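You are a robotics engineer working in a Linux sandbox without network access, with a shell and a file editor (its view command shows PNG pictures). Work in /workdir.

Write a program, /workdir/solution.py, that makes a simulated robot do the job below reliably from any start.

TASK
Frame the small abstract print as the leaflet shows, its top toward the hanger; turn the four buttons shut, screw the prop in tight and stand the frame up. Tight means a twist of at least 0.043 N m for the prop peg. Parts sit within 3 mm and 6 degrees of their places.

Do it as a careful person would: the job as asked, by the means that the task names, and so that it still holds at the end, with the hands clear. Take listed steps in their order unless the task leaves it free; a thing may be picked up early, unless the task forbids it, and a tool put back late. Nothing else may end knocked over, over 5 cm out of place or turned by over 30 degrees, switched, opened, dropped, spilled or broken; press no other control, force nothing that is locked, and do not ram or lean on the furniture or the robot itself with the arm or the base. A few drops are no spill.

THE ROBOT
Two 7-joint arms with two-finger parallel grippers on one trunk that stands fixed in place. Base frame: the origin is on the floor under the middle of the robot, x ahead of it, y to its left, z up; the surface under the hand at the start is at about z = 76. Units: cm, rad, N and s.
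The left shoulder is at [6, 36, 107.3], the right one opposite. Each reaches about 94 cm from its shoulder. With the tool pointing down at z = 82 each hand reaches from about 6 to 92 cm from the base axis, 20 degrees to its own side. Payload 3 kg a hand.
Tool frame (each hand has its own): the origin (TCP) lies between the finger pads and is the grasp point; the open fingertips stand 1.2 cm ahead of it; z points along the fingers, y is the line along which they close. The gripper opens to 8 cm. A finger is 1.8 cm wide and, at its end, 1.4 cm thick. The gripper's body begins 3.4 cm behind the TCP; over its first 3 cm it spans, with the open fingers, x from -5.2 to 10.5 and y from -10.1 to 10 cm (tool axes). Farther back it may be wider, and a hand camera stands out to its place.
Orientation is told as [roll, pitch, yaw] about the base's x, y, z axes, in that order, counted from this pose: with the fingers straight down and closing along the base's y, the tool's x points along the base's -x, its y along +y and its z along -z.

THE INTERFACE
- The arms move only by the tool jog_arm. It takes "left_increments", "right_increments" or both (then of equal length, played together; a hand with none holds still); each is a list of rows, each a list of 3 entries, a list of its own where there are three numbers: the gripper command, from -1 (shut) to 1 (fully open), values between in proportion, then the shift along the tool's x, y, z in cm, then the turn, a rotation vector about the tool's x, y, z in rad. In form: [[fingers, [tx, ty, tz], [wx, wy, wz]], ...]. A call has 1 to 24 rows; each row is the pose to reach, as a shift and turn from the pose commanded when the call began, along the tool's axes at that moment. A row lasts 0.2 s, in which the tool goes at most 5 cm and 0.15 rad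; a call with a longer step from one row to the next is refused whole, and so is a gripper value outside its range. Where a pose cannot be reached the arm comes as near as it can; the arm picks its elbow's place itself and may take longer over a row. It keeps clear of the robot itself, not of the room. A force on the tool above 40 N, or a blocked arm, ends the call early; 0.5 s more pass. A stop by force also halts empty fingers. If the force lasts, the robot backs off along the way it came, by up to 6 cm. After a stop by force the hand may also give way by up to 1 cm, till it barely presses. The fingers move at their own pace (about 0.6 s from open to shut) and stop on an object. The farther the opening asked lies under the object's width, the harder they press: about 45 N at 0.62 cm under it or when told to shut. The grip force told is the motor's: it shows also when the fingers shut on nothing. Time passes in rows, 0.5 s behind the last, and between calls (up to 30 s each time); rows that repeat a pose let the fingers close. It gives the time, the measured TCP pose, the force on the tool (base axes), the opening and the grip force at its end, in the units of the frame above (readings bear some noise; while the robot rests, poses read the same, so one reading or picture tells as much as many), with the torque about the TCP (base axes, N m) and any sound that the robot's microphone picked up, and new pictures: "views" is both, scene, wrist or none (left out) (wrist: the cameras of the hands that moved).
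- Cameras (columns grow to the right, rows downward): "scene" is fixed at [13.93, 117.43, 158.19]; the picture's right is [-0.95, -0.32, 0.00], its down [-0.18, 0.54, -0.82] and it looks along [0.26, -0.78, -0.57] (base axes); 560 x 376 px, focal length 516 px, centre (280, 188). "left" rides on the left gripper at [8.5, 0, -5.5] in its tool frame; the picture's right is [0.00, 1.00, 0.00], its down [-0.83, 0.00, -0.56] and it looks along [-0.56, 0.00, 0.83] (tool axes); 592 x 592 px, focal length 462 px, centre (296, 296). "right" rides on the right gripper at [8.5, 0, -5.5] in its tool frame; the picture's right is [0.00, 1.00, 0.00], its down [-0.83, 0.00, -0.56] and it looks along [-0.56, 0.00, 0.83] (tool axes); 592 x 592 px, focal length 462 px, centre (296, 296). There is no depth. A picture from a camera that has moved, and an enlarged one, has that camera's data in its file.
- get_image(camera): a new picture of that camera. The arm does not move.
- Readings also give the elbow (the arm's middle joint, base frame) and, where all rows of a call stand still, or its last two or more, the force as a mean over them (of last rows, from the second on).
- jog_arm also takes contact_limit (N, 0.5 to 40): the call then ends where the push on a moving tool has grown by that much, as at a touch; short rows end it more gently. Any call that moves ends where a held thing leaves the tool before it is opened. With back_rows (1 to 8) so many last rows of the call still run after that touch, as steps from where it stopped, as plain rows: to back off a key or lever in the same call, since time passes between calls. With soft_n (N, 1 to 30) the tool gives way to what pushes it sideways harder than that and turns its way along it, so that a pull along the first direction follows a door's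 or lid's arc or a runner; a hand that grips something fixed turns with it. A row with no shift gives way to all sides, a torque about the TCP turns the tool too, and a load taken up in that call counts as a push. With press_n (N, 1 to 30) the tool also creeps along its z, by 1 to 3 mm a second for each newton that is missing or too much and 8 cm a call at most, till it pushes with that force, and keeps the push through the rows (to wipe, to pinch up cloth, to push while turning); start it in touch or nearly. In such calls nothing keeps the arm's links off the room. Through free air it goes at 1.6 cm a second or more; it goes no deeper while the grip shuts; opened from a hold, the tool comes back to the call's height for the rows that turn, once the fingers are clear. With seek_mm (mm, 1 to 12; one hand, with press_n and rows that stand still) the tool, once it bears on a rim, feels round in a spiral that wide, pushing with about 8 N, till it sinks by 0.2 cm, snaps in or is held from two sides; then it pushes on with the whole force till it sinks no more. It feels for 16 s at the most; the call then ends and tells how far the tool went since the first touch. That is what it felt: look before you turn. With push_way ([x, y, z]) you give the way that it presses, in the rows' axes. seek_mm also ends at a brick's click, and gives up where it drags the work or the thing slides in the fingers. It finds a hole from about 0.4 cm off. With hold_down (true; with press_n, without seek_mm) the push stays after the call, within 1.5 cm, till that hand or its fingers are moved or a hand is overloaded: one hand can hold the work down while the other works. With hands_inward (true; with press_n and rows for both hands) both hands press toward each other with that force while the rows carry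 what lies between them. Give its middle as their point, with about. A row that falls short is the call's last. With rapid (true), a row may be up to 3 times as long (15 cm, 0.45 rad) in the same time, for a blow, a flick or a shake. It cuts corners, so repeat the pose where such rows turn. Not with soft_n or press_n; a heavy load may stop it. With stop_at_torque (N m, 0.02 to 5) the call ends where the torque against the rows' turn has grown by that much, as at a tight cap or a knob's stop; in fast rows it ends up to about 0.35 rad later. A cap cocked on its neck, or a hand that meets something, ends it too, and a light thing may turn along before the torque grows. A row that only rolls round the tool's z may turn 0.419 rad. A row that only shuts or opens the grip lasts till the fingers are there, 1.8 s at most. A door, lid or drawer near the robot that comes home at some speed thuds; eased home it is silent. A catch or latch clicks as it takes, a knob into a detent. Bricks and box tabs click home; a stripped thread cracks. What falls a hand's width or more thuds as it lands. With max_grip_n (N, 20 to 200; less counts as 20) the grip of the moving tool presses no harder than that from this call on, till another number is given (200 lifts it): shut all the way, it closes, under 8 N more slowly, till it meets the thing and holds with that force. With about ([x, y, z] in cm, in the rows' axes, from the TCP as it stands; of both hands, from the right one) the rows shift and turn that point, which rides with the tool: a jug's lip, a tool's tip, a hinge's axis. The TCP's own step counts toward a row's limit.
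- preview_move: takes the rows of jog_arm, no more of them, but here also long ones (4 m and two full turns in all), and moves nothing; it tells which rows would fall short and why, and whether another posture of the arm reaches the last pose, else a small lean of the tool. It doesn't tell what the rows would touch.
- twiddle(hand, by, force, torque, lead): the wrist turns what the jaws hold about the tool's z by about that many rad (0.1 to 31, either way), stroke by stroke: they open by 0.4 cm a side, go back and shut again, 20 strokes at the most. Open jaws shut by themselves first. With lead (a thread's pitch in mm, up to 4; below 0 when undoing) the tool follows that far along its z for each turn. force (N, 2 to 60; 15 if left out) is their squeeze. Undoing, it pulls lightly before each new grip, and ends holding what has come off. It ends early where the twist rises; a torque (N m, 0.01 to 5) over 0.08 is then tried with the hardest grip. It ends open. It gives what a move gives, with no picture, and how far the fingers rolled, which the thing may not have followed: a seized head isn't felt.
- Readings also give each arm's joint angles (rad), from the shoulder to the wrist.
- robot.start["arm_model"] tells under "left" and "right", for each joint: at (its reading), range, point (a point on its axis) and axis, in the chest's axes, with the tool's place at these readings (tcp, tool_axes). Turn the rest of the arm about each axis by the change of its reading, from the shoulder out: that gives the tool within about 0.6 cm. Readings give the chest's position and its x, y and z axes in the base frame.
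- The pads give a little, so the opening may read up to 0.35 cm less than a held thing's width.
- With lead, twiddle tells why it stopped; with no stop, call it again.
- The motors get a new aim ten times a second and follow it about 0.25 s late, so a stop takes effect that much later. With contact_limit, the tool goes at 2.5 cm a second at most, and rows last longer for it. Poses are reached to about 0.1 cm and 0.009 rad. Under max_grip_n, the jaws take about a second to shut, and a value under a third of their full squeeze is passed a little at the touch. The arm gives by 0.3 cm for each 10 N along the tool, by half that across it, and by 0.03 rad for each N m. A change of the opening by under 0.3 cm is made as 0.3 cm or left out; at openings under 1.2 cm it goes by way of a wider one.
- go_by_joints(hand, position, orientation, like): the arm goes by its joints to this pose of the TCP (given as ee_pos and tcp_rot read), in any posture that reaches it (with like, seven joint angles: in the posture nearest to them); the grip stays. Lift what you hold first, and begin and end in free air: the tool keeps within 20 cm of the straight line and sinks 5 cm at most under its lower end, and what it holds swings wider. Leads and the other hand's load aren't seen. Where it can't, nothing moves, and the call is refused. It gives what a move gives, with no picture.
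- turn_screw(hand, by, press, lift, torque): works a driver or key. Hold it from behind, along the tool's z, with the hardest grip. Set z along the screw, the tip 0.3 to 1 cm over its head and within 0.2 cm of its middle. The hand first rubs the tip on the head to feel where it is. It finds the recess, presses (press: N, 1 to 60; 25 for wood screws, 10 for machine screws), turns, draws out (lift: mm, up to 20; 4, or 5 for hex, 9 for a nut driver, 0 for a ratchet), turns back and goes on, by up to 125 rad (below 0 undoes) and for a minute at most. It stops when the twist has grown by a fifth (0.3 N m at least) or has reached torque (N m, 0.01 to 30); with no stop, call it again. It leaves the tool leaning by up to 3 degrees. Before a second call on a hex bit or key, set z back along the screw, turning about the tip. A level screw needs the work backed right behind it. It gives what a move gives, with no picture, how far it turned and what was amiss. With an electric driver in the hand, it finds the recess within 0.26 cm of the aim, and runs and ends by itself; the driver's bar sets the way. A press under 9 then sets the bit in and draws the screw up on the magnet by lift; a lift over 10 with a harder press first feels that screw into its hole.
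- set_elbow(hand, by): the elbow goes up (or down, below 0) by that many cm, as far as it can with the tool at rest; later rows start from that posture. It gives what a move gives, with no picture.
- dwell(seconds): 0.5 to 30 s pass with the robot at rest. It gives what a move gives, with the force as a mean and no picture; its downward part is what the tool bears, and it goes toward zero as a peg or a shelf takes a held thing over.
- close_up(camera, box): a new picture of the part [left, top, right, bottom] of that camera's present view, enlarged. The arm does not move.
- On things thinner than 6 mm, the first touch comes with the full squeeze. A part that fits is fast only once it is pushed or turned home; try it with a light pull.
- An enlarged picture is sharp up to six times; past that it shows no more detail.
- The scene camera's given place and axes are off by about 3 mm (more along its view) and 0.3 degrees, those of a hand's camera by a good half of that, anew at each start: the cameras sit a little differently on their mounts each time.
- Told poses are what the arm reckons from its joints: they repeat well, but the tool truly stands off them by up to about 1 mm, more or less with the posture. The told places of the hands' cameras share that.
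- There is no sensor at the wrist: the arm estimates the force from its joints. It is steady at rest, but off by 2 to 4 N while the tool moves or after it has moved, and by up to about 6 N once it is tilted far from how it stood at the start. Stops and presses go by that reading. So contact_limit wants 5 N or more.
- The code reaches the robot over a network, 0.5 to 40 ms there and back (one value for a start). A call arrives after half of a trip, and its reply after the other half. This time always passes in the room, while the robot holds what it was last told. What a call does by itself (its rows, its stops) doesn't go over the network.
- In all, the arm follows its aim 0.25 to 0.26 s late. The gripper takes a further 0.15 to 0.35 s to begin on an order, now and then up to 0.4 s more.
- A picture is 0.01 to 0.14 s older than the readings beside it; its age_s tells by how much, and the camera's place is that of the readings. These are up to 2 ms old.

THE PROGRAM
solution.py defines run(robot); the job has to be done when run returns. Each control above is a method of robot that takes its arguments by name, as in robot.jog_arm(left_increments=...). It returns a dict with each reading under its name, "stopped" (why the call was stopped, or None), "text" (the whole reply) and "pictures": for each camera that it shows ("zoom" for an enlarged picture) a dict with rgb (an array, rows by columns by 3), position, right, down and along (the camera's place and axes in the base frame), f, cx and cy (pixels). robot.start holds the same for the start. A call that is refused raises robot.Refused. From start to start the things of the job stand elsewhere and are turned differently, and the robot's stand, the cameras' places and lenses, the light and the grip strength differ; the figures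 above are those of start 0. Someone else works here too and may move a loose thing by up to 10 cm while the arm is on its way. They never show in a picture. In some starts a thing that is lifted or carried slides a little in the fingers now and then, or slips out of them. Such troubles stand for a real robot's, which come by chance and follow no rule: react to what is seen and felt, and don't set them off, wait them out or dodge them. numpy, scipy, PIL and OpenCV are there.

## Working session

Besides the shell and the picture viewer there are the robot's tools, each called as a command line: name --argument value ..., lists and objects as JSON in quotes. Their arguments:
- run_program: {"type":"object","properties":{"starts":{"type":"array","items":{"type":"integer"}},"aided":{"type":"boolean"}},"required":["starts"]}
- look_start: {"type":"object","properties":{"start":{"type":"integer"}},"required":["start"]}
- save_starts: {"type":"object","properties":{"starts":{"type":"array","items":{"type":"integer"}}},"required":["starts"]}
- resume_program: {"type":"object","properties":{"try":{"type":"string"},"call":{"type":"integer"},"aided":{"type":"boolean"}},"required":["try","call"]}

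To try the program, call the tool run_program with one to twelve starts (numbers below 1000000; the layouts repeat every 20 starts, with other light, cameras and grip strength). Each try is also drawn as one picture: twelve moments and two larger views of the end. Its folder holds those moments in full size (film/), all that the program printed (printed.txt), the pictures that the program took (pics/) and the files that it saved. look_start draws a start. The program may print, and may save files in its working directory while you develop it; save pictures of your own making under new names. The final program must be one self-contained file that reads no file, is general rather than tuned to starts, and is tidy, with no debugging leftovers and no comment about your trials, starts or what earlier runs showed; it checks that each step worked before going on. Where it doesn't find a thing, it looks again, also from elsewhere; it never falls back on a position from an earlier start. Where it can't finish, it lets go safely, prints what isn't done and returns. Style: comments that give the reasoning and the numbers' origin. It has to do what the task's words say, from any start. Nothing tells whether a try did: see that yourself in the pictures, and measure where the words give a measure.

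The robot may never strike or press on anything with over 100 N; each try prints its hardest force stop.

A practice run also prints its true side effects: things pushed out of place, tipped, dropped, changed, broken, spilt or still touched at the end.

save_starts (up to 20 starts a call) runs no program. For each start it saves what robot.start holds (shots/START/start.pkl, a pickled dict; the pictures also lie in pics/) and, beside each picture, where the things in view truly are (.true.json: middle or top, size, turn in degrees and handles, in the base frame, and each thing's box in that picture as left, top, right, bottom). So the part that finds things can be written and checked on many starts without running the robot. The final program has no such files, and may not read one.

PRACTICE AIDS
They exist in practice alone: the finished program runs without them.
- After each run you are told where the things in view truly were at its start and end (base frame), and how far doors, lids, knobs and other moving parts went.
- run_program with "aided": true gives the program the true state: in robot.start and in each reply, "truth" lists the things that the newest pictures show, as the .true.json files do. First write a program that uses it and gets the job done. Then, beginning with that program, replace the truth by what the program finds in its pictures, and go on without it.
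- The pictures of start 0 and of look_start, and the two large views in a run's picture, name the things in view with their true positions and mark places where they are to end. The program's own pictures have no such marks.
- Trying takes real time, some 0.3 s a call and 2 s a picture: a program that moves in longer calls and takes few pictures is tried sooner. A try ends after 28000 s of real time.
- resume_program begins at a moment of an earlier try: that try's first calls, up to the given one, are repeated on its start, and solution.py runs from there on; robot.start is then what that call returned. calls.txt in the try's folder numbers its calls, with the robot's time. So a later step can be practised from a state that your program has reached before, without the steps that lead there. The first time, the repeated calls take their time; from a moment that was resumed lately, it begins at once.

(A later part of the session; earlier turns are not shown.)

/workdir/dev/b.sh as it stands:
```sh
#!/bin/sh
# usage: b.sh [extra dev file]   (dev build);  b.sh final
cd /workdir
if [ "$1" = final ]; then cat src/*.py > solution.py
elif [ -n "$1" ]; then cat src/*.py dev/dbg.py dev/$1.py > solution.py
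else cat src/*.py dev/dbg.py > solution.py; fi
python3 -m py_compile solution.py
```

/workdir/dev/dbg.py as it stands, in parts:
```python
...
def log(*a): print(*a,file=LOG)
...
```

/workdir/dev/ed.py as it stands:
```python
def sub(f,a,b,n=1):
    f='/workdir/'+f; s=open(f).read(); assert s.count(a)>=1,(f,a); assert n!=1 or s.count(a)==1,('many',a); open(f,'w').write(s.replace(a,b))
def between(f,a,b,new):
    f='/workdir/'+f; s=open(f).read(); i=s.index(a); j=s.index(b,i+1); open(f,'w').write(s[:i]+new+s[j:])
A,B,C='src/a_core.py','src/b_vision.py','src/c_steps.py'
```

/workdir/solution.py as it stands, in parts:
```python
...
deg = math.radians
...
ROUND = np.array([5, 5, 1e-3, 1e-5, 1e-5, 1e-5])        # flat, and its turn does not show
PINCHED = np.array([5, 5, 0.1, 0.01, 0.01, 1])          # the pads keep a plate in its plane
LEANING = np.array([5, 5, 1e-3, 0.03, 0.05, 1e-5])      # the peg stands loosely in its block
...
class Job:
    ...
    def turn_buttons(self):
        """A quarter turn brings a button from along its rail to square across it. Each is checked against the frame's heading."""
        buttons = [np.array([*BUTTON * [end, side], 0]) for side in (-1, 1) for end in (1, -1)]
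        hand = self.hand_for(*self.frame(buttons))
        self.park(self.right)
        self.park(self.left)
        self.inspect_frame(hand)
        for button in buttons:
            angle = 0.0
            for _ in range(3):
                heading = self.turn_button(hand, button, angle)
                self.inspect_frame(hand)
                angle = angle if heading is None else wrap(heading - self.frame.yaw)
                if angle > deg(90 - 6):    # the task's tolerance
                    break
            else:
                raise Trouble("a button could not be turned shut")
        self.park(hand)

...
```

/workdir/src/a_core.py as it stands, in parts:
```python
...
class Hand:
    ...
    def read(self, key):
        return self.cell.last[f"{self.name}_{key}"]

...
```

```bash
cd /workdir && f(){ awk "/$2/{f=1} /line_up/{if(f)exit} f" runs/$1/log.txt | grep -E "T $3|l jog|l go_" | sed 's/  */ /g' | sed 's/ q \[.*\]//' | cut -c1-120 | tail -$4; echo; }; f 064_start73 'pinch_up' pane 11; f 064_start72 'park<put_print' print 18; f 064_start57 'pinch_up' pane 11; grep -E 'turn_button|T frame' runs/064_start49/log.txt | sed 's/  */ /g' | cut -c1-150 | sed -n '/turn_button/,$p' | head -36
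```

```text
89 l jog pinch_up<pick_by_edge [32.4 56.11 81.58] F [ 0.2 -0.4 -0.4] w 3.32 
90 l jog pinch_up<pick_by_edge [32.41 54.39 79.06] F [-0.7 -0.8 -1.6] w 3.32 
91 l jog pinch_up<pick_by_edge [32.43 54.42 79.23] F [-1. -0.4 4.2] w 2.33 
 T pane [32.2, 46.8, 81.7] -90.0 40 [77.5, 85.8]
92 l jog pinch_up<pick_by_edge [32.41 52.25 86.13] F [ 2.3 -0.7 -2.2] w 0.23 
 T pane [32.2, 47.1, 86.5] -90.0 42 [82.0, 90.9]
93 l jog pinch_up<pick_by_edge [32.34 52.33 91.15] F [ 1.4 0.1 -3.4] w 0.23 
 T pane [44.2, 7.9, 86.7] -90.0 43 [82.3, 91.2]
97 l jog offer_up<lay_in [44.47 13.17 91.46] F [-0.9 0.5 -2.2] w 0.23 
 T pane [44.3, 8.4, 83.1] -90.0 43 [78.6, 87.5]

156 l go_ pinch_up<pick_by_edge [29.77 3.3 89.52] F [ 1.5 -0.8 0.4] w 3.36 
157 l jog pinch_up<pick_by_edge [29.77 3.28 81.5 ] F [1.1 0.2 0.5] w 3.36 
158 l jog pinch_up<pick_by_edge [29.77 1.58 79.05] F [1.3 0.7 1.1] w 3.36 
 T print [29.6, -3.7, 78.9] -92.0 2 [78.6, 79.2]
159 l jog pinch_up<pick_by_edge [29.79 1.57 79.38] F [ 0.2 0.8 10.3] w 2.22 
 T print [29.5, -5.1, 82.3] -92.0 40 [78.1, 86.5]
160 l jog pinch_up<pick_by_edge [29.71 -0.52 86.15] F [ 0.8 -0.8 1.1] w 0.24 
 T print [29.5, -5.0, 87.1] -92.0 42 [82.7, 91.4]
161 l jog pinch_up<pick_by_edge [29.64 -0.49 91.1 ] F [ 1.8 -0.3 1.7] w 0.21 
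 T print [29.7, -0.5, 95.5] -108.0 90 [89.2, 101.9]
162 l jog turn_over<put_print [ 29.63 -0.49 101.96] F [ 0.9 -0.9 -0.5] w 0.21 
 T print [33.4, 12.0, 109.9] -179.0 90 [101.6, 118.1]
163 l jog unwind<turn_over [ 35.02 12.01 116.71] F [-0.3 -0.2 -0.1] w 0.18 
 T print [39.9, 19.7, 101.3] -91.0 138 [96.8, 105.7]
164 l jog turn_over<put_print [ 39.97 24.96 106.03] F [-0.4 0.2 2.4] w 0.18 
 T print [43.8, 12.9, 87.3] -90.0 138 [82.9, 91.7]
168 l jog offer_up<lay_in [43.8 18.02 92.05] F [1.8 0.4 2.1] w 0.18 
 T print [43.9, 13.5, 83.0] -90.0 138 [78.6, 87.4]

93 l jog pinch_up<pick_by_edge [30.75 42.91 81.46] F [0.4 0.2 1.8] w 3.43 
94 l jog pinch_up<pick_by_edge [30.78 41.22 79.02] F [0. 1.1 1.7] w 3.43 
 T pane [30.8, 36.0, 78.7] -91.0 0 [78.6, 78.9]
95 l jog pinch_up<pick_by_edge [30.78 41.26 79.18] F [-0.4 1.2 8.2] w 2.3 
 T pane [30.7, 34.4, 82.3] -91.0 39 [78.1, 86.4]
96 l jog pinch_up<pick_by_edge [30.72 39.04 86.18] F [-0.5 0.1 1.4] w 0.27 
 T pane [30.7, 34.6, 87.0] -91.0 42 [82.7, 91.4]
97 l jog pinch_up<pick_by_edge [30.7 39.12 91.18] F [0.1 0.4 1. ] w 0.27 
 T pane [44.6, 0.4, 87.2] -89.0 42 [82.9, 91.6]
101 l jog offer_up<lay_in [44.47 5.01 91.37] F [-0.6 -0.9 1.2] w 0.27 
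 T pane [44.7, 0.3, 83.0] -90.0 42 [78.6, 87.4]

241 r jog park<turn_buttons [ 34.96 -50.03 116.62] F [ 0.8 2.3 -0.8] w 7.64 q [-0.2, -0.6, -0.1, 2.4, -0.2, 1.6, -0.3] 
244 l jog park<turn_buttons [ 34.96 49.91 116.62] F [ 0.4 -2.1 1.2] w 8.01 q [-0.2, -0.6, -0.1, 2.4, -0.1, 1.6, -0.3] 
248 l jog turn_button<turn_buttons [68.67 -2.66 85.21] F [-0.1 -1.7 0.4] w 2.02 q [0.1, 1.0, 0.7, 1.3, -0.7, 1.1, -2.1] 
249 l jog turn_button<turn_buttons [68.59 -2.57 81.18] F [ 0.3 -2.4 1.4] w 2.02 q [0.1, 1.1, 0.7, 1.3, -0.7, 1.0, -2.3] 
250 l jog turn_button<turn_buttons [68.6 -2.55 79.98] F [-0.4 -2.4 1.7] w 2.02 q [0.1, 1.1, 0.7, 1.3, -0.7, 1.0, -2.3] 
251 l jog turn_button<turn_buttons [68.6 -2.53 79.98] F [-0.8 -1.7 1.5] w 0.2 q [0.1, 1.1, 0.7, 1.3, -0.7, 1.0, -2.3] 
252 l jog turn_button<turn_buttons [68.63 -2.55 79.98] F [-2.8 -0.2 8.9] w 0.2 q [0.1, 1.1, 0.7, 1.3, -0.7, 1.0, -2.3] 
 T frame [62.0, 3.9, 77.1] 93.0 0 [76.0, 78.3]
253 l jog turn_button<turn_buttons [67.41 -1.43 79.94] F [-4.6 1.4 18.4] w 0.2 q [0.2, 0.9, 0.4, 1.4, -0.4, 0.9, -0.8] 
254 l jog turn_button<turn_buttons [67.32 -1.25 79.61] F [ 0.1 -1.5 2.9] w 1.99 q [0.2, 0.9, 0.4, 1.4, -0.4, 0.9, -0.8] 
255 l jog turn_button<turn_buttons [68.55 -2.47 90.97] F [-0.4 -1.1 2.7] w 1.99 q [0.2, 0.8, 0.5, 1.3, -0.4, 1.1, -0.8] 
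260 l jog turn_button<turn_buttons [58.54 -3.37 84.46] F [-0.6 -0.4 1.6] w 1.99 q [0.1, 0.8, 0.7, 1.8, -0.6, 0.8, -2.0] 
261 l jog turn_button<turn_buttons [58.54 -3.43 81.11] F [-0.3 -2.4 -0.1] w 1.99 q [0.1, 0.8, 0.6, 1.7, -0.7, 0.8, -2.0] 
262 l jog turn_button<turn_buttons [58.52 -3.38 79.88] F [-0.3 -1.9 1.3] w 1.99 q [0.1, 0.8, 0.6, 1.7, -0.7, 0.8, -2.0] 
263 l jog turn_button<turn_buttons [58.52 -3.38 79.88] F [-0.3 -1.4 1.6] w 0.22 q [0.1, 0.8, 0.6, 1.7, -0.7, 0.8, -2.0] 
264 l jog turn_button<turn_buttons [58.54 -3.4 79.88] F [-2.4 0.7 9.7] w 0.22 q [0.1, 0.9, 0.6, 1.7, -0.7, 0.8, -2.0] 
 T frame [62.1, 3.7, 77.1] 95.0 0 [76.0, 78.3]
265 l jog turn_button<turn_buttons [57.18 -2.3 79.85] F [-2.9 -0.2 20. ] w 0.22 q [0.3, 0.7, 0.4, 1.8, -0.4, 0.7, -0.6] 
 T frame [62.0, 3.9, 77.1] 96.0 0 [76.0, 78.3]
266 l jog turn_button<turn_buttons [57.06 -2.11 79.65] F [ 1.1 -0.7 1.4] w 2.02 q [0.3, 0.7, 0.4, 1.8, -0.4, 0.7, -0.6] 
267 l jog turn_button<turn_buttons [58.46 -3.21 91.06] F [ 1.5 -1.3 -0.1] w 2.02 q [0.3, 0.6, 0.4, 1.8, -0.3, 0.9, -0.7] 
272 l jog turn_button<turn_buttons [65.24 11.45 84.49] F [-0.2 -0.3 0.1] w 2.02 q [-0.1, 0.7, 0.6, 1.8, -0.5, 0.8, -2.2] 
273 l jog turn_button<turn_buttons [65.22 11.43 81.08] F [-0.1 -3.6 2. ] w 2.02 q [-0.1, 0.7, 0.5, 1.8, -0.6, 0.7, -2.3] 
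274 l jog turn_button<turn_buttons [65.27 11.49 79.91] F [ 0.6 -2.1 1.4] w 2.02 q [-0.1, 0.8, 0.5, 1.8, -0.6, 0.7, -2.3] 
275 l jog turn_button<turn_buttons [65.27 11.49 79.91] F [ 1. -2.1 1.7] w 0.22 q [-0.1, 0.8, 0.5, 1.8, -0.6, 0.7, -2.3] 
276 l jog turn_button<turn_buttons [65.3 11.48 79.91] F [-2. -0.6 9.9] w 0.22 q [-0.1, 0.8, 0.5, 1.8, -0.6, 0.7, -2.3] 
 T frame [62.4, 3.6, 77.1] 96.0 0 [76.0, 78.3]
277 l jog turn_button<turn_buttons [66.83 10.26 79.85] F [-5.7 0.2 16.2] w 0.22 q [0.2, 0.7, 0.2, 1.8, -0.2, 0.7, -0.9] 
278 l jog turn_button<turn_buttons [66.71 10.32 79.63] F [-0.9 -2.1 0.7] w 2.02 q [0.2, 0.7, 0.2, 1.8, -0.2, 0.7, -0.9] 
279 l jog turn_button<turn_buttons [65.23 11.52 91.04] F [-0.5 -3. 0.2] w 2.02 q [0.1, 0.5, 0.3, 1.8, -0.2, 0.8, -1.0] 
284 l jog turn_button<turn_buttons [55.17 10.2 84.59] F [ 0.3 -0.7 0.4] w 2.02 q [0.0, 0.4, 0.5, 2.2, -0.4, 0.6, -2.2] 
285 l jog turn_button<turn_buttons [55.26 10.22 81.11] F [ 0. -0.6 -0.3] w 2.02 q [0.0, 0.5, 0.4, 2.2, -0.4, 0.5, -2.3] 
286 l jog turn_button<turn_buttons [55.25 10.19 79.92] F [ 2. -1. 1.5] w 2.02 q [0.0, 0.5, 0.4, 2.2, -0.5, 0.5, -2.2] 
287 l jog turn_button<turn_buttons [55.25 10.21 79.92] F [ 2.6 -1.1 1.5] w 0.22 q [0.0, 0.5, 0.4, 2.2, -0.5, 0.5, -2.2] 
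288 l jog turn_button<turn_buttons [55.26 10.2 79.92] F [-1.3 0.8 11.3] w 0.22 q [0.0, 0.5, 0.4, 2.2, -0.5, 0.5, -2.2] 
 T frame [63.0, 3.3, 77.1] 97.0 0 [76.0, 78.3]
```

```bash
cd /workdir && cat > dev/sl.py <<'EOF'
import glob,re,os,numpy as np
def nums(s): return np.array(s.replace(',',' ').split(),float)
for run in sorted(glob.glob('runs/04[3]*')+glob.glob('runs/051*')+glob.glob('runs/06[0134]*')):
    L=open(run+'/log.txt').read().split('\n'); T={}; out={'pane':[],'print':[]}; cur=None; fresh=set()
    for l in L:
        m=re.match(r'\s*T (\w+) \[(.*?)\] (\S+) (\S+)',l)
        if m: T[m.group(1)]=(nums(m.group(2)),float(m.group(4))); fresh.add(m.group(1)); continue
        m=re.match(r'\d+ l (jog|go_) (\S+) \[(.*?)\].* w (\S+)',l)
        if m:
            w=float(m.group(4))
            for n in out:
                if n in fresh and 0.1<w<0.3 and T[n][0][2]>80:
                    out[n].append('%s %.1f/%.2f'%(m.group(2)[:4],np.linalg.norm(T[n][0]-nums(m.group(3))),w))
            fresh=set()
    print(run[5:],'| PANE',' '.join(x.split()[1] for x in out['pane'][:4]),'| PRINT',' '.join(out['print'][:7]))
EOF
python3 dev/sl.py; grep turn_button runs/060_start69/log.txt | sed 's/  */ /g' | cut -c1-100 | sed -n 3,10p
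```

```text
043_start39 | PANE 6.5/0.26 6.5/0.26 6.5/0.26 6.5/0.26 | PRINT pinc 6.7/0.23 pinc 6.7/0.23 turn 6.7/0.23 turn 6.7/0.23 turn 6.6/0.23 let_ 6.7/0.23 let_ 6.7/0.23
043_start47 | PANE 6.5/0.27 6.5/0.27 6.4/0.27 6.5/0.27 | PRINT pinc 6.5/0.23 pinc 6.5/0.23 turn 6.6/0.23 turn 6.5/0.23 hove 6.5/0.23 line 6.5/0.23 lay_ 6.5/0.23
043_start49 | PANE 6.4/0.22 6.5/0.22 7.4/0.20 7.4/0.20 | PRINT pinc 6.5/0.20 pinc 6.5/0.20 turn 6.5/0.20 turn 7.2/0.17 hove 7.1/0.17 line 7.1/0.17 lay_ 7.1/0.17
043_start50 | PANE 6.4/0.24 6.4/0.24 6.4/0.24 6.3/0.24 | PRINT pinc 6.4/0.24 pinc 6.4/0.24 turn 6.3/0.24 turn 6.4/0.24 hove 6.4/0.24 line 6.4/0.24 lay_ 6.4/0.24
043_start51 | PANE 6.4/0.24 6.4/0.24 6.4/0.24 6.4/0.24 | PRINT pinc 6.5/0.20 pinc 6.6/0.20 turn 6.5/0.20 turn 6.6/0.20 hove 6.5/0.20 line 6.5/0.20 lay_ 6.5/0.20
043_start52 | PANE 6.5/0.26 6.5/0.25 6.5/0.25 6.4/0.26 | PRINT pinc 6.7/0.23 pinc 6.7/0.23 turn 6.7/0.23 turn 6.7/0.23 turn 6.7/0.23 let_ 6.6/0.23 let_ 6.6/0.23
043_start57 | PANE 6.4/0.27 6.4/0.24 6.5/0.24 6.5/0.27 | PRINT pinc 6.7/0.24 pinc 6.6/0.24 turn 6.6/0.24 turn 6.6/0.24 hove 6.6/0.24 line 6.6/0.24 lay_ 6.6/0.24
043_start58 | PANE 6.3/0.27 6.3/0.27 6.3/0.27 6.3/0.27 | PRINT pinc 6.4/0.23 pinc 6.5/0.23 turn 6.4/0.23 turn 6.4/0.23 turn 6.5/0.23 hove 6.4/0.23 line 6.5/0.23
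051_start41 | PANE 6.5/0.24 6.5/0.24 7.0/0.21 7.0/0.21 | PRINT pinc 6.5/0.21 pinc 6.5/0.21 turn 6.5/0.21 unwi 6.5/0.21 turn 6.5/0.21 offe 6.7/0.21 line 6.7/0.21
051_start42 | PANE 6.4/0.25 6.3/0.25 6.6/0.25 6.7/0.25 | PRINT pinc 6.5/0.20 pinc 6.5/0.20 turn 6.5/0.20 unwi 6.5/0.20 turn 6.5/0.20 offe 6.5/0.20 line 6.5/0.20
051_start43 | PANE 6.2/0.26 6.2/0.26 6.3/0.26 6.3/0.26 | PRINT pinc 6.4/0.24 pinc 6.4/0.24 turn 6.4/0.24 unwi 6.4/0.24 turn 6.5/0.24 offe 6.4/0.24 line 6.4/0.24
051_start44 | PANE 6.4/0.23 6.4/0.23 6.4/0.23 6.4/0.23 | PRINT pinc 6.4/0.23 pinc 6.5/0.23 turn 6.5/0.23 unwi 6.5/0.23 unwi 6.4/0.23 turn 6.5/0.23 offe 6.5/0.23
051_start45 | PANE 6.4/0.26 6.4/0.25 6.4/0.25 6.4/0.26 | PRINT pinc 6.4/0.23 pinc 6.4/0.23 turn 6.4/0.23 unwi 6.4/0.23 turn 6.5/0.23 offe 6.4/0.23 line 6.5/0.23
051_start53 | PANE 6.4/0.25 6.3/0.22 6.4/0.22 6.4/0.22 | PRINT pinc 6.6/0.20 pinc 6.7/0.20 turn 6.7/0.20 unwi 6.6/0.20 turn 6.7/0.20 offe 6.6/0.20 line 6.7/0.20
051_start59 | PANE 6.4/0.24 6.4/0.24 6.4/0.24 6.4/0.24 | PRINT pinc 6.5/0.20 pinc 6.5/0.20 turn 6.4/0.20 unwi 6.4/0.20 turn 6.4/0.20 offe 6.5/0.20 line 6.5/0.20
051_start72 | PANE 6.4/0.24 6.4/0.24 6.9/0.24 6.8/0.24 | PRINT pinc 6.7/0.21 pinc 6.6/0.21 turn 6.6/0.21 unwi 6.7/0.21 turn 6.7/0.21 offe 6.6/0.21 line 6.7/0.21
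060_start41 | PANE 6.5/0.24 6.5/0.24 6.5/0.24 6.5/0.24 | PRINT pinc 6.0/0.24 pinc 6.0/0.21 turn 6.1/0.21 unwi 6.1/0.21 turn 6.0/0.21 offe 6.0/0.21 line 6.1/0.21
060_start61 | PANE 6.4/0.23 6.4/0.23 6.4/0.23 6.4/0.23 | PRINT pinc 6.0/0.23 pinc 5.9/0.23 turn 5.9/0.23 unwi 5.9/0.23 turn 5.9/0.23 offe 5.9/0.23 line 5.9/0.23
060_start65 | PANE 6.4/0.24 6.4/0.24 6.4/0.24 6.4/0.24 | PRINT pinc 5.9/0.24 pinc 6.0/0.23 turn 6.0/0.23 unwi 6.4/0.22 turn 6.4/0.22 offe 6.4/0.22 line 6.4/0.22
060_start69 | PANE 6.3/0.27 6.3/0.27 6.2/0.27 6.2/0.27 | PRINT pinc 6.0/0.24 pinc 5.9/0.24 turn 5.9/0.24 unwi 5.9/0.24 turn 5.9/0.24 offe 5.9/0.24 line 5.9/0.24
060_start73 | PANE 6.5/0.25 6.6/0.25 6.5/0.25 6.5/0.25 | PRINT pinc 6.3/0.23 pinc 6.4/0.23 turn 6.4/0.23 unwi 6.4/0.23 turn 6.4/0.23 offe 6.4/0.23 line 6.4/0.23
060_start77 | PANE 6.4/0.22 6.3/0.22 6.4/0.22 6.3/0.22 | PRINT pinc 6.0/0.22 pinc 5.9/0.22 turn 5.9/0.22 unwi 5.9/0.22 unwi 5.9/0.22 turn 5.9/0.22 offe 5.9/0.22
061_start69 | PANE 6.3/0.27 6.3/0.27 6.3/0.27 6.3/0.27 | PRINT pinc 6.0/0.24 pinc 6.0/0.24 turn 6.0/0.24 unwi 6.4/0.20 unwi 6.4/0.20 turn 6.4/0.20 offe 7.0/0.17
061_start73 | PANE 7.3/0.23 7.3/0.23 7.4/0.23 7.5/0.23 | PRINT pinc 6.3/0.25 pinc 6.3/0.25 turn 6.4/0.25 unwi 6.3/0.25 turn 6.3/0.25 offe 6.4/0.25 line 6.3/0.25
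063_start61 | PANE 6.1/0.25 6.1/0.25 6.0/0.25 6.0/0.25 | PRINT pinc 6.0/0.23 pinc 6.0/0.23 turn 6.1/0.23 unwi 6.1/0.23 turn 6.1/0.23 offe 6.1/0.23 line 6.1/0.23
063_start73 | PANE 6.2/0.27 6.2/0.27 6.2/0.27 6.2/0.27 | PRINT pinc 6.3/0.25 pinc 6.4/0.25 turn 6.3/0.25 unwi 6.3/0.25 turn 7.1/0.21 offe 7.1/0.21 line 7.0/0.21
063_start77 | PANE 6.1/0.26 6.1/0.26 6.1/0.26 6.1/0.26 | PRINT pinc 6.0/0.22 pinc 6.0/0.22 turn 6.1/0.22 unwi 6.1/0.22 unwi 6.1/0.22 turn 6.0/0.22 offe 6.0/0.22
064_start49 | PANE 6.2/0.25 6.2/0.25 6.2/0.25 6.2/0.25 | PRINT pinc 6.1/0.22 pinc 6.1/0.22 turn 6.1/0.22 unwi 6.1/0.22 turn 6.1/0.22 offe 6.1/0.22 line 6.1/0.22
064_start57 | PANE 6.0/0.27 6.2/0.27 6.2/0.27 6.2/0.27 | PRINT pinc 6.1/0.27 pinc 6.2/0.24 turn 6.1/0.24 unwi 6.0/0.24 unwi 6.0/0.24 turn 6.2/0.24 offe 6.2/0.24
064_start72 | PANE 6.1/0.27 6.1/0.24 6.1/0.24 6.1/0.24 | PRINT pinc 6.0/0.24 pinc 6.0/0.21 turn 6.5/0.21 unwi 7.0/0.18 turn 7.1/0.18 offe 7.0/0.18 line 7.0/0.18
064_start73 | PANE 7.0/0.23 7.0/0.23 7.1/0.23 7.0/0.23 | PRINT pinc 6.4/0.23 pinc 6.4/0.23 turn 6.4/0.23 unwi 6.4/0.23 turn 6.4/0.23 offe 6.5/0.23 line 6.4/0.23
199 l jog turn_button<turn_buttons [69.03 -1.86 84.63] F [ 1.6 0.8 -0.4] w 1.97 q [0.1, 1.0, 0.7, 1.
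200 l jog turn_button<turn_buttons [68.99 -1.89 81.16] F [ 0.2 -1.3 -0.1] w 1.97 q [0.1, 1.1, 0.7, 1
201 l jog turn_button<turn_buttons [68.99 -1.85 79.91] F [-0.6 -1. 2.7] w 1.97 q [0.1, 1.1, 0.7, 1.3
202 l jog turn_button<turn_buttons [68.99 -1.86 79.92] F [-0.3 -1.2 2.6] w 0.2 q [0.1, 1.1, 0.7, 1.3
203 l jog turn_button<turn_buttons [67.74 -0.7 79.94] F [-0.6 0.7 17.8] w 0.2 q [0.2, 0.9, 0.4, 1.4,
204 l jog turn_button<turn_buttons [67.64 -0.57 79.51] F [ 0.4 -1. 0.2] w 2.01 q [0.2, 0.9, 0.4, 1.4
205 l jog turn_button<turn_buttons [68.87 -1.76 90.82] F [ 1.7 -1.7 -1.8] w 2.01 q [0.2, 0.8, 0.5, 1
208 l jog turn_button<turn_buttons [58.96 -3.04 84.55] F [0.2 0.9 1.2] w 2.01 q [0.0, 0.8, 0.7, 1.8,
```

```bash
cd /workdir && cat > /tmp/e.py <<'EOF'
exec(open('/workdir/dev/ed.py').read())
sub(C,'''                if angle > deg(90 - 6):    # the task's tolerance
''','''                if angle > deg(90 - 3):    # half of the task's tolerance
''')
sub(B,'''# the pads keep a plate in its plane''','''# between the pads a plate slides, but hardly tips''')
EOF
python3 /tmp/e.py && dev/b.sh final && python3 dev/lint.py && cp -r src dev/src_ctx9a && grep -c 'dev only' solution.py; awk 'length>130{print FILENAME":"FNR": "length}' solution.py; md5sum solution.py
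```

```text
local unused backing_edges {'eye'}
self calls not methods: {'frame'}
lines 1302 longest 132
0
solution.py:991: 131
solution.py:1255: 132
a9aee8af767668a317d9752a490ead47  solution.py
```

run_program --starts '[106,108,110,111,114]'

```text
start 106: the program ran to its end; ended at 721 s after 352 calls; force stops 0; side effects: none; picture: runs/065_start106/film.png
truly, at the start (base frame, cm): small photo frame middle [54.9, 15.7, 77.1], turned 89.0 degrees; small pane middle [47.6, 51.9, 78.7], turned -95.0 degrees; window mount middle [46.2, 35.9, 78.7], turned -95.0 degrees; small abstract print middle [46.5, -3.6, 78.7], turned -89.0 degrees; small backing board middle [46.7, -19.6, 79.2], turned 91.0 degrees; prop peg middle [59.3, -11.4, 80.7], turned -89.0 degrees; upper right turn button middle [48.6, 23.1, 78.6], turned to 0.0 degrees (shut 0.0, open 180.0); checked cloth middle [69.9, -23.2, 76.6], its own corners [[76.4, -27.8, 76.5], [78.1, -30.6, 76.3], [78.6, -30.0, 76.1], [70.2, -22.1, 77.0]], 26% lying open; lower right turn button middle [59.1, 22.8, 78.6], turned to 0.0 degrees (shut 0.0, open 180.0); print board middle [49.1, -11.6, 77.6], turned -89.0 degrees; pane board middle [46.9, 43.9, 77.3], turned -95.0 degrees; upper left turn button middle [50.3, 8.6, 78.6], turned to 0.0 degrees (shut 0.0, open 180.0); sand abstract print middle [80.6, -8.3, 76.0], its own corners [[66.5, 3.1, 76.0], [65.2, -17.9, 76.0], [94.8, -19.7, 76.0], [96.1, 1.3, 76.0]], 100% lying open; kitten print middle [80.9, -8.2, 76.1], its own corners [[66.6, 3.1, 76.1], [65.5, -17.9, 76.1], [95.1, -19.4, 76.1], [96.2, 1.5, 76.1]], 100% lying open; spray bottle trigger middle [62.4, 58.6, 98.5], turned to -0.0 degrees (shut 0.0, open 20.0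); rust abstract print middle [81.1, -8.1, 76.1], its own corners [[66.7, 3.1, 76.1], [65.7, -17.9, 76.1], [95.4, -19.2, 76.1], [96.4, 1.8, 76.1]], 100% lying open
truly, at the end (base frame, cm): small photo frame middle [60.5, 15.9, 86.3], turned 90.0 degrees; small pane middle [60.4, 16.0, 86.2], turned -90.0 degrees; window mount middle [60.7, 16.0, 86.1], turned -90.0 degrees; small abstract print middle [61.0, 16.0, 86.0], turned -90.0 degrees; small backing board middle [61.9, 16.0, 86.0], turned 90.0 degrees; prop peg middle [63.5, 16.0, 77.7], turned -84.0 degrees; spray bottle trigger middle [62.4, 58.6, 98.5], turned to -0.0 degrees (shut 0.0, open 20.0); spray bottle middle [63.0, 55.0, 89.5], turned -80.0 degrees; pane board middle [46.9, 43.9, 77.3], turned -95.0 degrees
truly, parts that move: upper right turn button turns from 0 (shut) to 180 (open) degrees: 0 at the start, 0 to 92.1 on the way, 92.1 at the end; lower right turn button turns from 0 (shut) to 180 (open) degrees: 0 at the start, 0 to 91.5 on the way, 91.5 at the end; upper left turn button turns from 0 (shut) to 180 (open) degrees: 0 at the start, 0 to 89.5 on the way, 89.5 at the end; spray bottle trigger turns from 0 (shut) to 20 (open) degrees: -0 at the start, -0 to -0 on the way, -0 at the end; lower left turn button turns from 0 (shut) to 180 (open) degrees: 0 at the start, 0 to 88.1 on the way, 88.1 at the end; left table drawer slides from 0 (shut) to 340 (open) mm: 0 at the start, 0 to 0 on the way, 0 at the end; right table drawer slides from 0 (shut) to 340 (open) mm: 0 at the start, 0 to 0 on the way, 0 at the end
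The print is framed and the frame stands.

start 108: the program ran to its end; ended at 737 s after 356 calls; force stops 1, the hardest at 40 N; side effects: none; picture: runs/065_start108/film.png
truly, at the start (base frame, cm): small photo frame middle [55.7, 5.1, 77.1], turned -89.0 degrees; small pane middle [41.5, 41.6, 78.7], turned -91.0 degrees; window mount middle [41.3, 25.6, 78.7], turned -91.0 degrees; small abstract print middle [40.8, -18.6, 78.7], turned -89.0 degrees; small backing board middle [41.2, -34.6, 79.2], turned 91.0 degrees; prop peg middle [53.7, -26.2, 80.7], turned -89.0 degrees; lower left turn button middle [49.5, 12.2, 78.6], turned to 0.0 degrees (shut 0.0, open 180.0); upper left turn button middle [60.0, 12.4, 78.6], turned to 0.0 degrees (shut 0.0, open 180.0); lower right turn button middle [51.8, -2.1, 78.6], turned to 0.0 degrees (shut 0.0, open 180.0); checked cloth middle [64.9, -33.2, 76.6], its own corners [[71.4, -37.8, 76.5], [73.1, -40.6, 76.3], [73.6, -40.0, 76.1], [65.2, -32.1, 77.0]], 26% lying open; spray bottle trigger middle [57.4, 48.6, 98.5], turned to -0.0 degrees (shut 0.0, open 20.0); print board middle [43.5, -26.5, 77.6], turned -89.0 degrees; pane board middle [41.4, 33.6, 77.3], turned -91.0 degrees; upper right turn button middle [62.3, -1.9, 78.6], turned to 0.0 degrees (shut 0.0, open 180.0); spray bottle middle [58.0, 45.0, 89.5], turned -80.0 degrees; dry-wipe marker middle [62.6, 34.6, 76.9], turned -108.0 degrees
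truly, at the end (base frame, cm): small photo frame middle [55.8, -0.2, 86.3], turned 90.0 degrees; small pane middle [55.7, -0.2, 86.2], turned -90.0 degrees; window mount middle [56.0, -0.2, 86.1], turned -90.0 degrees; small abstract print middle [56.3, -0.2, 86.0], turned -90.0 degrees; small backing board middle [57.1, -0.2, 85.9], turned 90.0 degrees; prop peg middle [58.7, -0.2, 77.7], turned -85.0 degrees; spray bottle trigger middle [57.4, 48.6, 98.5], turned to -0.0 degrees (shut 0.0, open 20.0); spray bottle middle [58.0, 45.0, 89.5], turned -80.0 degrees; pane board middle [41.4, 33.6, 77.3], turned -91.0 degrees
truly, parts that move: lower left turn button turns from 0 (shut) to 180 (open) degrees: 0 at the start, 0 to 89.5 on the way, 89.4 at the end; upper left turn button turns from 0 (shut) to 180 (open) degrees: 0 at the start, 0 to 89.1 on the way, 88.9 at the end; lower right turn button turns from 0 (shut) to 180 (open) degrees: 0 at the start, 0 to 91.9 on the way, 91.9 at the end; spray bottle trigger turns from 0 (shut) to 20 (open) degrees: -0 at the start, -0 to -0 on the way, -0 at the end; upper right turn button turns from 0 (shut) to 180 (open) degrees: 0 at the start, 0 to 91.9 on the way, 91.8 at the end; left table drawer slides from 0 (shut) to 340 (open) mm: 0 at the start, 0 to 0 on the way, 0 at the end; right table drawer slides from 0 (shut) to 340 (open) mm: 0 at the start, 0 to 0 on the way, 0 at the end
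The print is framed and the frame stands.

start 110: the program ran to its end; ended at 734 s after 366 calls; force stops 0; side effects: none; picture: runs/065_start110/film.png
truly, at the start (base frame, cm): small photo frame middle [59.8, 1.5, 77.1], turned 92.0 degrees; small pane middle [52.6, 38.2, 78.7], turned -90.0 degrees; window mount middle [52.8, 22.2, 78.7], turned -90.0 degrees; small abstract print middle [51.1, -19.2, 78.7], turned -89.0 degrees; small backing board middle [51.4, -35.2, 79.2], turned 91.0 degrees; prop peg middle [63.9, -26.7, 80.7], turned -89.0 degrees; upper right turn button middle [53.1, 8.5, 78.6], turned to 0.0 degrees (shut 0.0, open 180.0); lower right turn button middle [63.6, 8.8, 78.6], turned to 0.0 degrees (shut 0.0, open 180.0); print board middle [53.7, -27.1, 77.6], turned -89.0 degrees; pane board middle [52.7, 30.2, 77.3], turned -90.0 degrees; upper left turn button middle [55.5, -5.8, 78.6], turned to 0.0 degrees (shut 0.0, open 180.0); spray bottle middle [68.0, 40.0, 89.5], turned -80.0 degrees; lower left turn button middle [66.0, -5.6, 78.6], turned to 0.0 degrees (shut 0.0, open 180.0); checked cloth middle [74.9, -38.2, 76.6], its own corners [[81.4, -42.8, 76.5], [83.1, -45.6, 76.3], [83.7, -45.0, 76.1], [75.2, -37.1, 77.0]], 26% lying open; dry-wipe marker middle [72.6, 29.6, 76.9], turned -108.0 degrees; marker cap middle [77.5, 28.0, 76.9], turned -108.0 degrees
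truly, at the end (base frame, cm): small photo frame middle [65.4, -0.1, 86.3], turned 90.0 degrees; small pane middle [65.4, 0.0, 86.2], turned -90.0 degrees; window mount middle [65.6, 0.0, 86.1], turned -90.0 degrees; small abstract print middle [65.9, 0.0, 86.0], turned -90.0 degrees; small backing board middle [66.7, -0.1, 85.9], turned 90.0 degrees; prop peg middle [68.4, -0.1, 77.7], turned -83.0 degrees
truly, parts that move: upper right turn button turns from 0 (shut) to 180 (open) degrees: 0 at the start, 0 to 90.1 on the way, 90.1 at the end; lower right turn button turns from 0 (shut) to 180 (open) degrees: 0 at the start, 0 to 92.9 on the way, 92.9 at the end; upper left turn button turns from 0 (shut) to 180 (open) degrees: 0 at the start, 0 to 90.1 on the way, 90 at the end; lower left turn button turns from 0 (shut) to 180 (open) degrees: 0 at the start, 0 to 86.3 on the way, 86.3 at the end; left table drawer slides from 0 (shut) to 340 (open) mm: 0 at the start, 0 to 0 on the way, 0 at the end; spray bottle trigger turns from 0 (shut) to 20 (open) degrees: -0 at the start, -0 to -0 on the way, -0 at the end; right table drawer slides from 0 (shut) to 340 (open) mm: 0 at the start, 0 to 0 on the way, 0 at the end
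The print is framed and the frame stands.

start 111: the program ran to its end; ended at 719 s after 347 calls; force stops 0; side effects: none; picture: runs/065_start111/film.png
truly, at the start (base frame, cm): small photo frame middle [50.0, 1.7, 77.1], turned 97.0 degrees; small pane middle [41.0, 36.7, 78.7], turned -87.0 degrees; window mount middle [41.8, 20.7, 78.7], turned -87.0 degrees; small abstract print middle [41.3, -21.6, 78.7], turned -92.0 degrees; small backing board middle [40.7, -37.6, 79.2], turned 88.0 degrees; prop peg middle [53.6, -29.9, 80.7], turned -92.0 degrees; print board middle [43.5, -29.7, 77.6], turned -92.0 degrees; upper left turn button middle [46.4, -6.0, 78.6], turned to 0.0 degrees (shut 0.0, open 180.0); spray bottle trigger middle [57.4, 43.6, 98.5], turned to -0.0 degrees (shut 0.0, open 20.0); lower left turn button middle [56.8, -4.7, 78.6], turned to 0.0 degrees (shut 0.0, open 180.0); lower right turn button middle [53.1, 9.3, 78.6], turned to 0.0 degrees (shut 0.0, open 180.0); framing leaflet middle [80.1, 6.2, 88.4], turned -91.0 degrees; checked cloth middle [64.9, -38.2, 76.6], its own corners [[71.4, -42.8, 76.5], [73.1, -45.6, 76.3], [73.6, -45.0, 76.1], [65.2, -37.1, 77.0]], 26% lying open; spray bottle middle [58.0, 40.0, 89.5], turned -80.0 degrees; upper right turn button middle [42.7, 8.0, 78.6], turned to 0.0 degrees (shut 0.0, open 180.0); marker cap middle [67.5, 28.0, 76.9], turned -108.0 degrees
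truly, at the end (base frame, cm): small photo frame middle [55.8, -0.9, 86.3], turned 90.0 degrees; small pane middle [55.8, -0.8, 86.2], turned -90.0 degrees; window mount middle [56.1, -0.8, 86.1], turned -90.0 degrees; small abstract print middle [56.4, -0.8, 86.0], turned -90.0 degrees; small backing board middle [57.2, -0.9, 85.9], turned 90.0 degrees; prop peg middle [58.8, -0.9, 77.7], turned -84.0 degrees; spray bottle trigger middle [57.4, 43.6, 98.5], turned to -0.0 degrees (shut 0.0, open 20.0); spray bottle middle [58.0, 40.0, 89.5], turned -80.0 degrees
truly, parts that move: upper left turn button turns from 0 (shut) to 180 (open) degrees: 0 at the start, 0 to 89.8 on the way, 89.8 at the end; spray bottle trigger turns from 0 (shut) to 20 (open) degrees: -0 at the start, -0 to -0 on the way, -0 at the end; lower left turn button turns from 0 (shut) to 180 (open) degrees: 0 at the start, 0 to 87.3 on the way, 87.3 at the end; lower right turn button turns from 0 (shut) to 180 (open) degrees: 0 at the start, 0 to 91.5 on the way, 91.5 at the end; upper right turn button turns from 0 (shut) to 180 (open) degrees: 0 at the start, 0 to 91.8 on the way, 91.8 at the end; left table drawer slides from 0 (shut) to 340 (open) mm: 0 at the start, 0 to 0 on the way, 0 at the end; right table drawer slides from 0 (shut) to 340 (open) mm: 0 at the start, 0 to 0 on the way, 0 at the end
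The print is framed and the frame stands.

start 114: the program ran to its end; ended at 727 s after 362 calls; force stops 0; side effects: none; picture: runs/065_start114/film.png
truly, at the start (base frame, cm): small photo frame middle [60.7, 6.4, 77.1], turned -95.0 degrees; small pane middle [45.9, 43.0, 78.7], turned -87.0 degrees; window mount middle [46.6, 27.0, 78.7], turned -87.0 degrees; small abstract print middle [47.1, -14.9, 78.8], turned -89.0 degrees; small backing board middle [47.5, -30.9, 79.3], turned 91.0 degrees; prop peg middle [59.9, -22.5, 80.8], turned -88.0 degrees; print board middle [49.8, -22.8, 77.6], turned -89.0 degrees; spray bottle trigger middle [62.4, 48.6, 98.5], turned to -0.0 degrees (shut 0.0, open 20.0); lower right turn button middle [56.1, -0.4, 78.6], turned to 0.0 degrees (shut 0.0, open 180.0); spray bottle middle [63.0, 45.0, 89.5], turned -80.0 degrees; lower left turn button middle [55.3, 14.1, 78.6], turned to 0.0 degrees (shut 0.0, open 180.0); upper left turn button middle [65.8, 13.2, 78.6], turned to 0.0 degrees (shut 0.0, open 180.0); upper right turn button middle [66.5, -1.3, 78.6], turned to 0.0 degrees (shut 0.0, open 180.0); pane board middle [46.3, 35.0, 77.3], turned -87.0 degrees; checked cloth middle [69.8, -33.3, 76.6], its own corners [[76.4, -37.8, 76.5], [78.1, -40.7, 76.3], [78.7, -40.0, 76.1], [70.2, -32.2, 76.9]], 26% lying open; dry-wipe marker middle [67.6, 34.6, 76.9], turned -108.0 degrees
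truly, at the end (base frame, cm): small photo frame middle [61.2, 5.2, 86.3], turned 90.0 degrees; small pane middle [61.1, 5.3, 86.2], turned -90.0 degrees; window mount middle [61.4, 5.3, 86.1], turned -90.0 degrees; small abstract print middle [61.7, 5.3, 86.0], turned -90.0 degrees; small backing board middle [62.5, 5.3, 86.0], turned 90.0 degrees; prop peg middle [64.1, 5.3, 77.7], turned -83.0 degrees; spray bottle middle [63.0, 45.0, 89.5], turned -80.0 degrees; pane board middle [46.3, 35.0, 77.3], turned -87.0 degrees
truly, parts that move: spray bottle trigger turns from 0 (shut) to 20 (open) degrees: -0 at the start, -0 to -0 on the way, -0 at the end; lower right turn button turns from 0 (shut) to 180 (open) degrees: 0 at the start, 0 to 91.1 on the way, 91.1 at the end; lower left turn button turns from 0 (shut) to 180 (open) degrees: 0 at the start, 0 to 87.8 on the way, 87.8 at the end; upper left turn button turns from 0 (shut) to 180 (open) degrees: 0 at the start, 0 to 89.6 on the way, 89.6 at the end; upper right turn button turns from 0 (shut) to 180 (open) degrees: 0 at the start, 0 to 90.1 on the way, 90.1 at the end; left table drawer slides from 0 (shut) to 340 (open) mm: 0 at the start, 0 to 0 on the way, 0 at the end; right table drawer slides from 0 (shut) to 340 (open) mm: 0 at the start, 0 to 0 on the way, 0 at the end
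The print is framed and the frame stands.
```

```bash
cd /workdir && md5sum solution.py && ls runs | tail -8 && ls runs/065_start108 && grep -n -i -E "stop|force" runs/065_start108/calls.txt | head -40; cat runs/065_start108/printed.txt
```

```text
a9aee8af767668a317d9752a490ead47  solution.py
064_start57
064_start72
064_start73
065_start106
065_start108
065_start110
065_start111
065_start114
calls.txt
film
film.png
pics
printed.txt
solution.py
The print is framed and the frame stands.
```

```bash
cd /workdir && wc -l runs/065_start108/calls.txt && cut -c1-220 runs/065_start108/calls.txt | head -30; ls runs/065_start108/film runs/065_start108/pics | head -80
```

```text
356 runs/065_start108/calls.txt
1 2.0 s jog_arm
2 3.0 s go_by_joints
3 5.0 s jog_arm
4 6.7 s jog_arm
5 8.1 s go_by_joints
6 10.6 s jog_arm
7 13.3 s jog_arm
8 14.5 s dwell
9 14.5 s get_image
10 16.1 s jog_arm
11 16.9 s go_by_joints
12 19.6 s jog_arm
13 22.6 s jog_arm
14 23.8 s dwell
15 23.8 s get_image
16 26.4 s jog_arm
17 27.2 s go_by_joints
18 28.5 s jog_arm
19 30.4 s jog_arm
20 31.6 s dwell
21 31.6 s get_image
22 33.1 s jog_arm
23 33.9 s go_by_joints
24 36.4 s jog_arm
25 40.5 s jog_arm
26 41.6 s dwell
27 41.6 s get_image
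28 44.5 s jog_arm
29 45.6 s dwell
30 45.6 s get_image
runs/065_start108/film:
00_0s.png
01_23s.png
02_58s.png
03_83s.png
04_110s.png
05_160s.png
06_204s.png
07_286s.png
08_359s.png
09_448s.png
10_694s.png
11_737s.png

runs/065_start108/pics:
000_left.json
000_left.png
000_right.json
000_right.png
000_scene.json
000_scene.png
011_left.json
011_left.png
019_right.json
019_right.png
026_left.json
026_left.png
034_right.json
034_right.png
038_right.json
038_right.png
041_right.json
041_right.png
045_right.json
045_right.png
049_right.json
049_right.png
056_left.json
056_left.png
060_left.json
060_left.png
064_left.json
064_left.png
067_left.json
067_left.png
071_left.json
071_left.png
079_left.json
079_left.png
095_left.json
095_left.png
101_left.json
101_left.png
111_left.json
111_left.png
121_right.json
121_right.png
124_right.json
124_right.png
127_right.json
127_right.png
131_right.json
131_right.png
148_left.json
148_left.png
160_left.json
160_left.png
168_right.json
168_right.png
171_right.json
171_right.png
175_right.json
175_right.png
193_left.json
193_left.png
201_left.json
201_left.png
217_right.json
217_right.png
220_right.json
```

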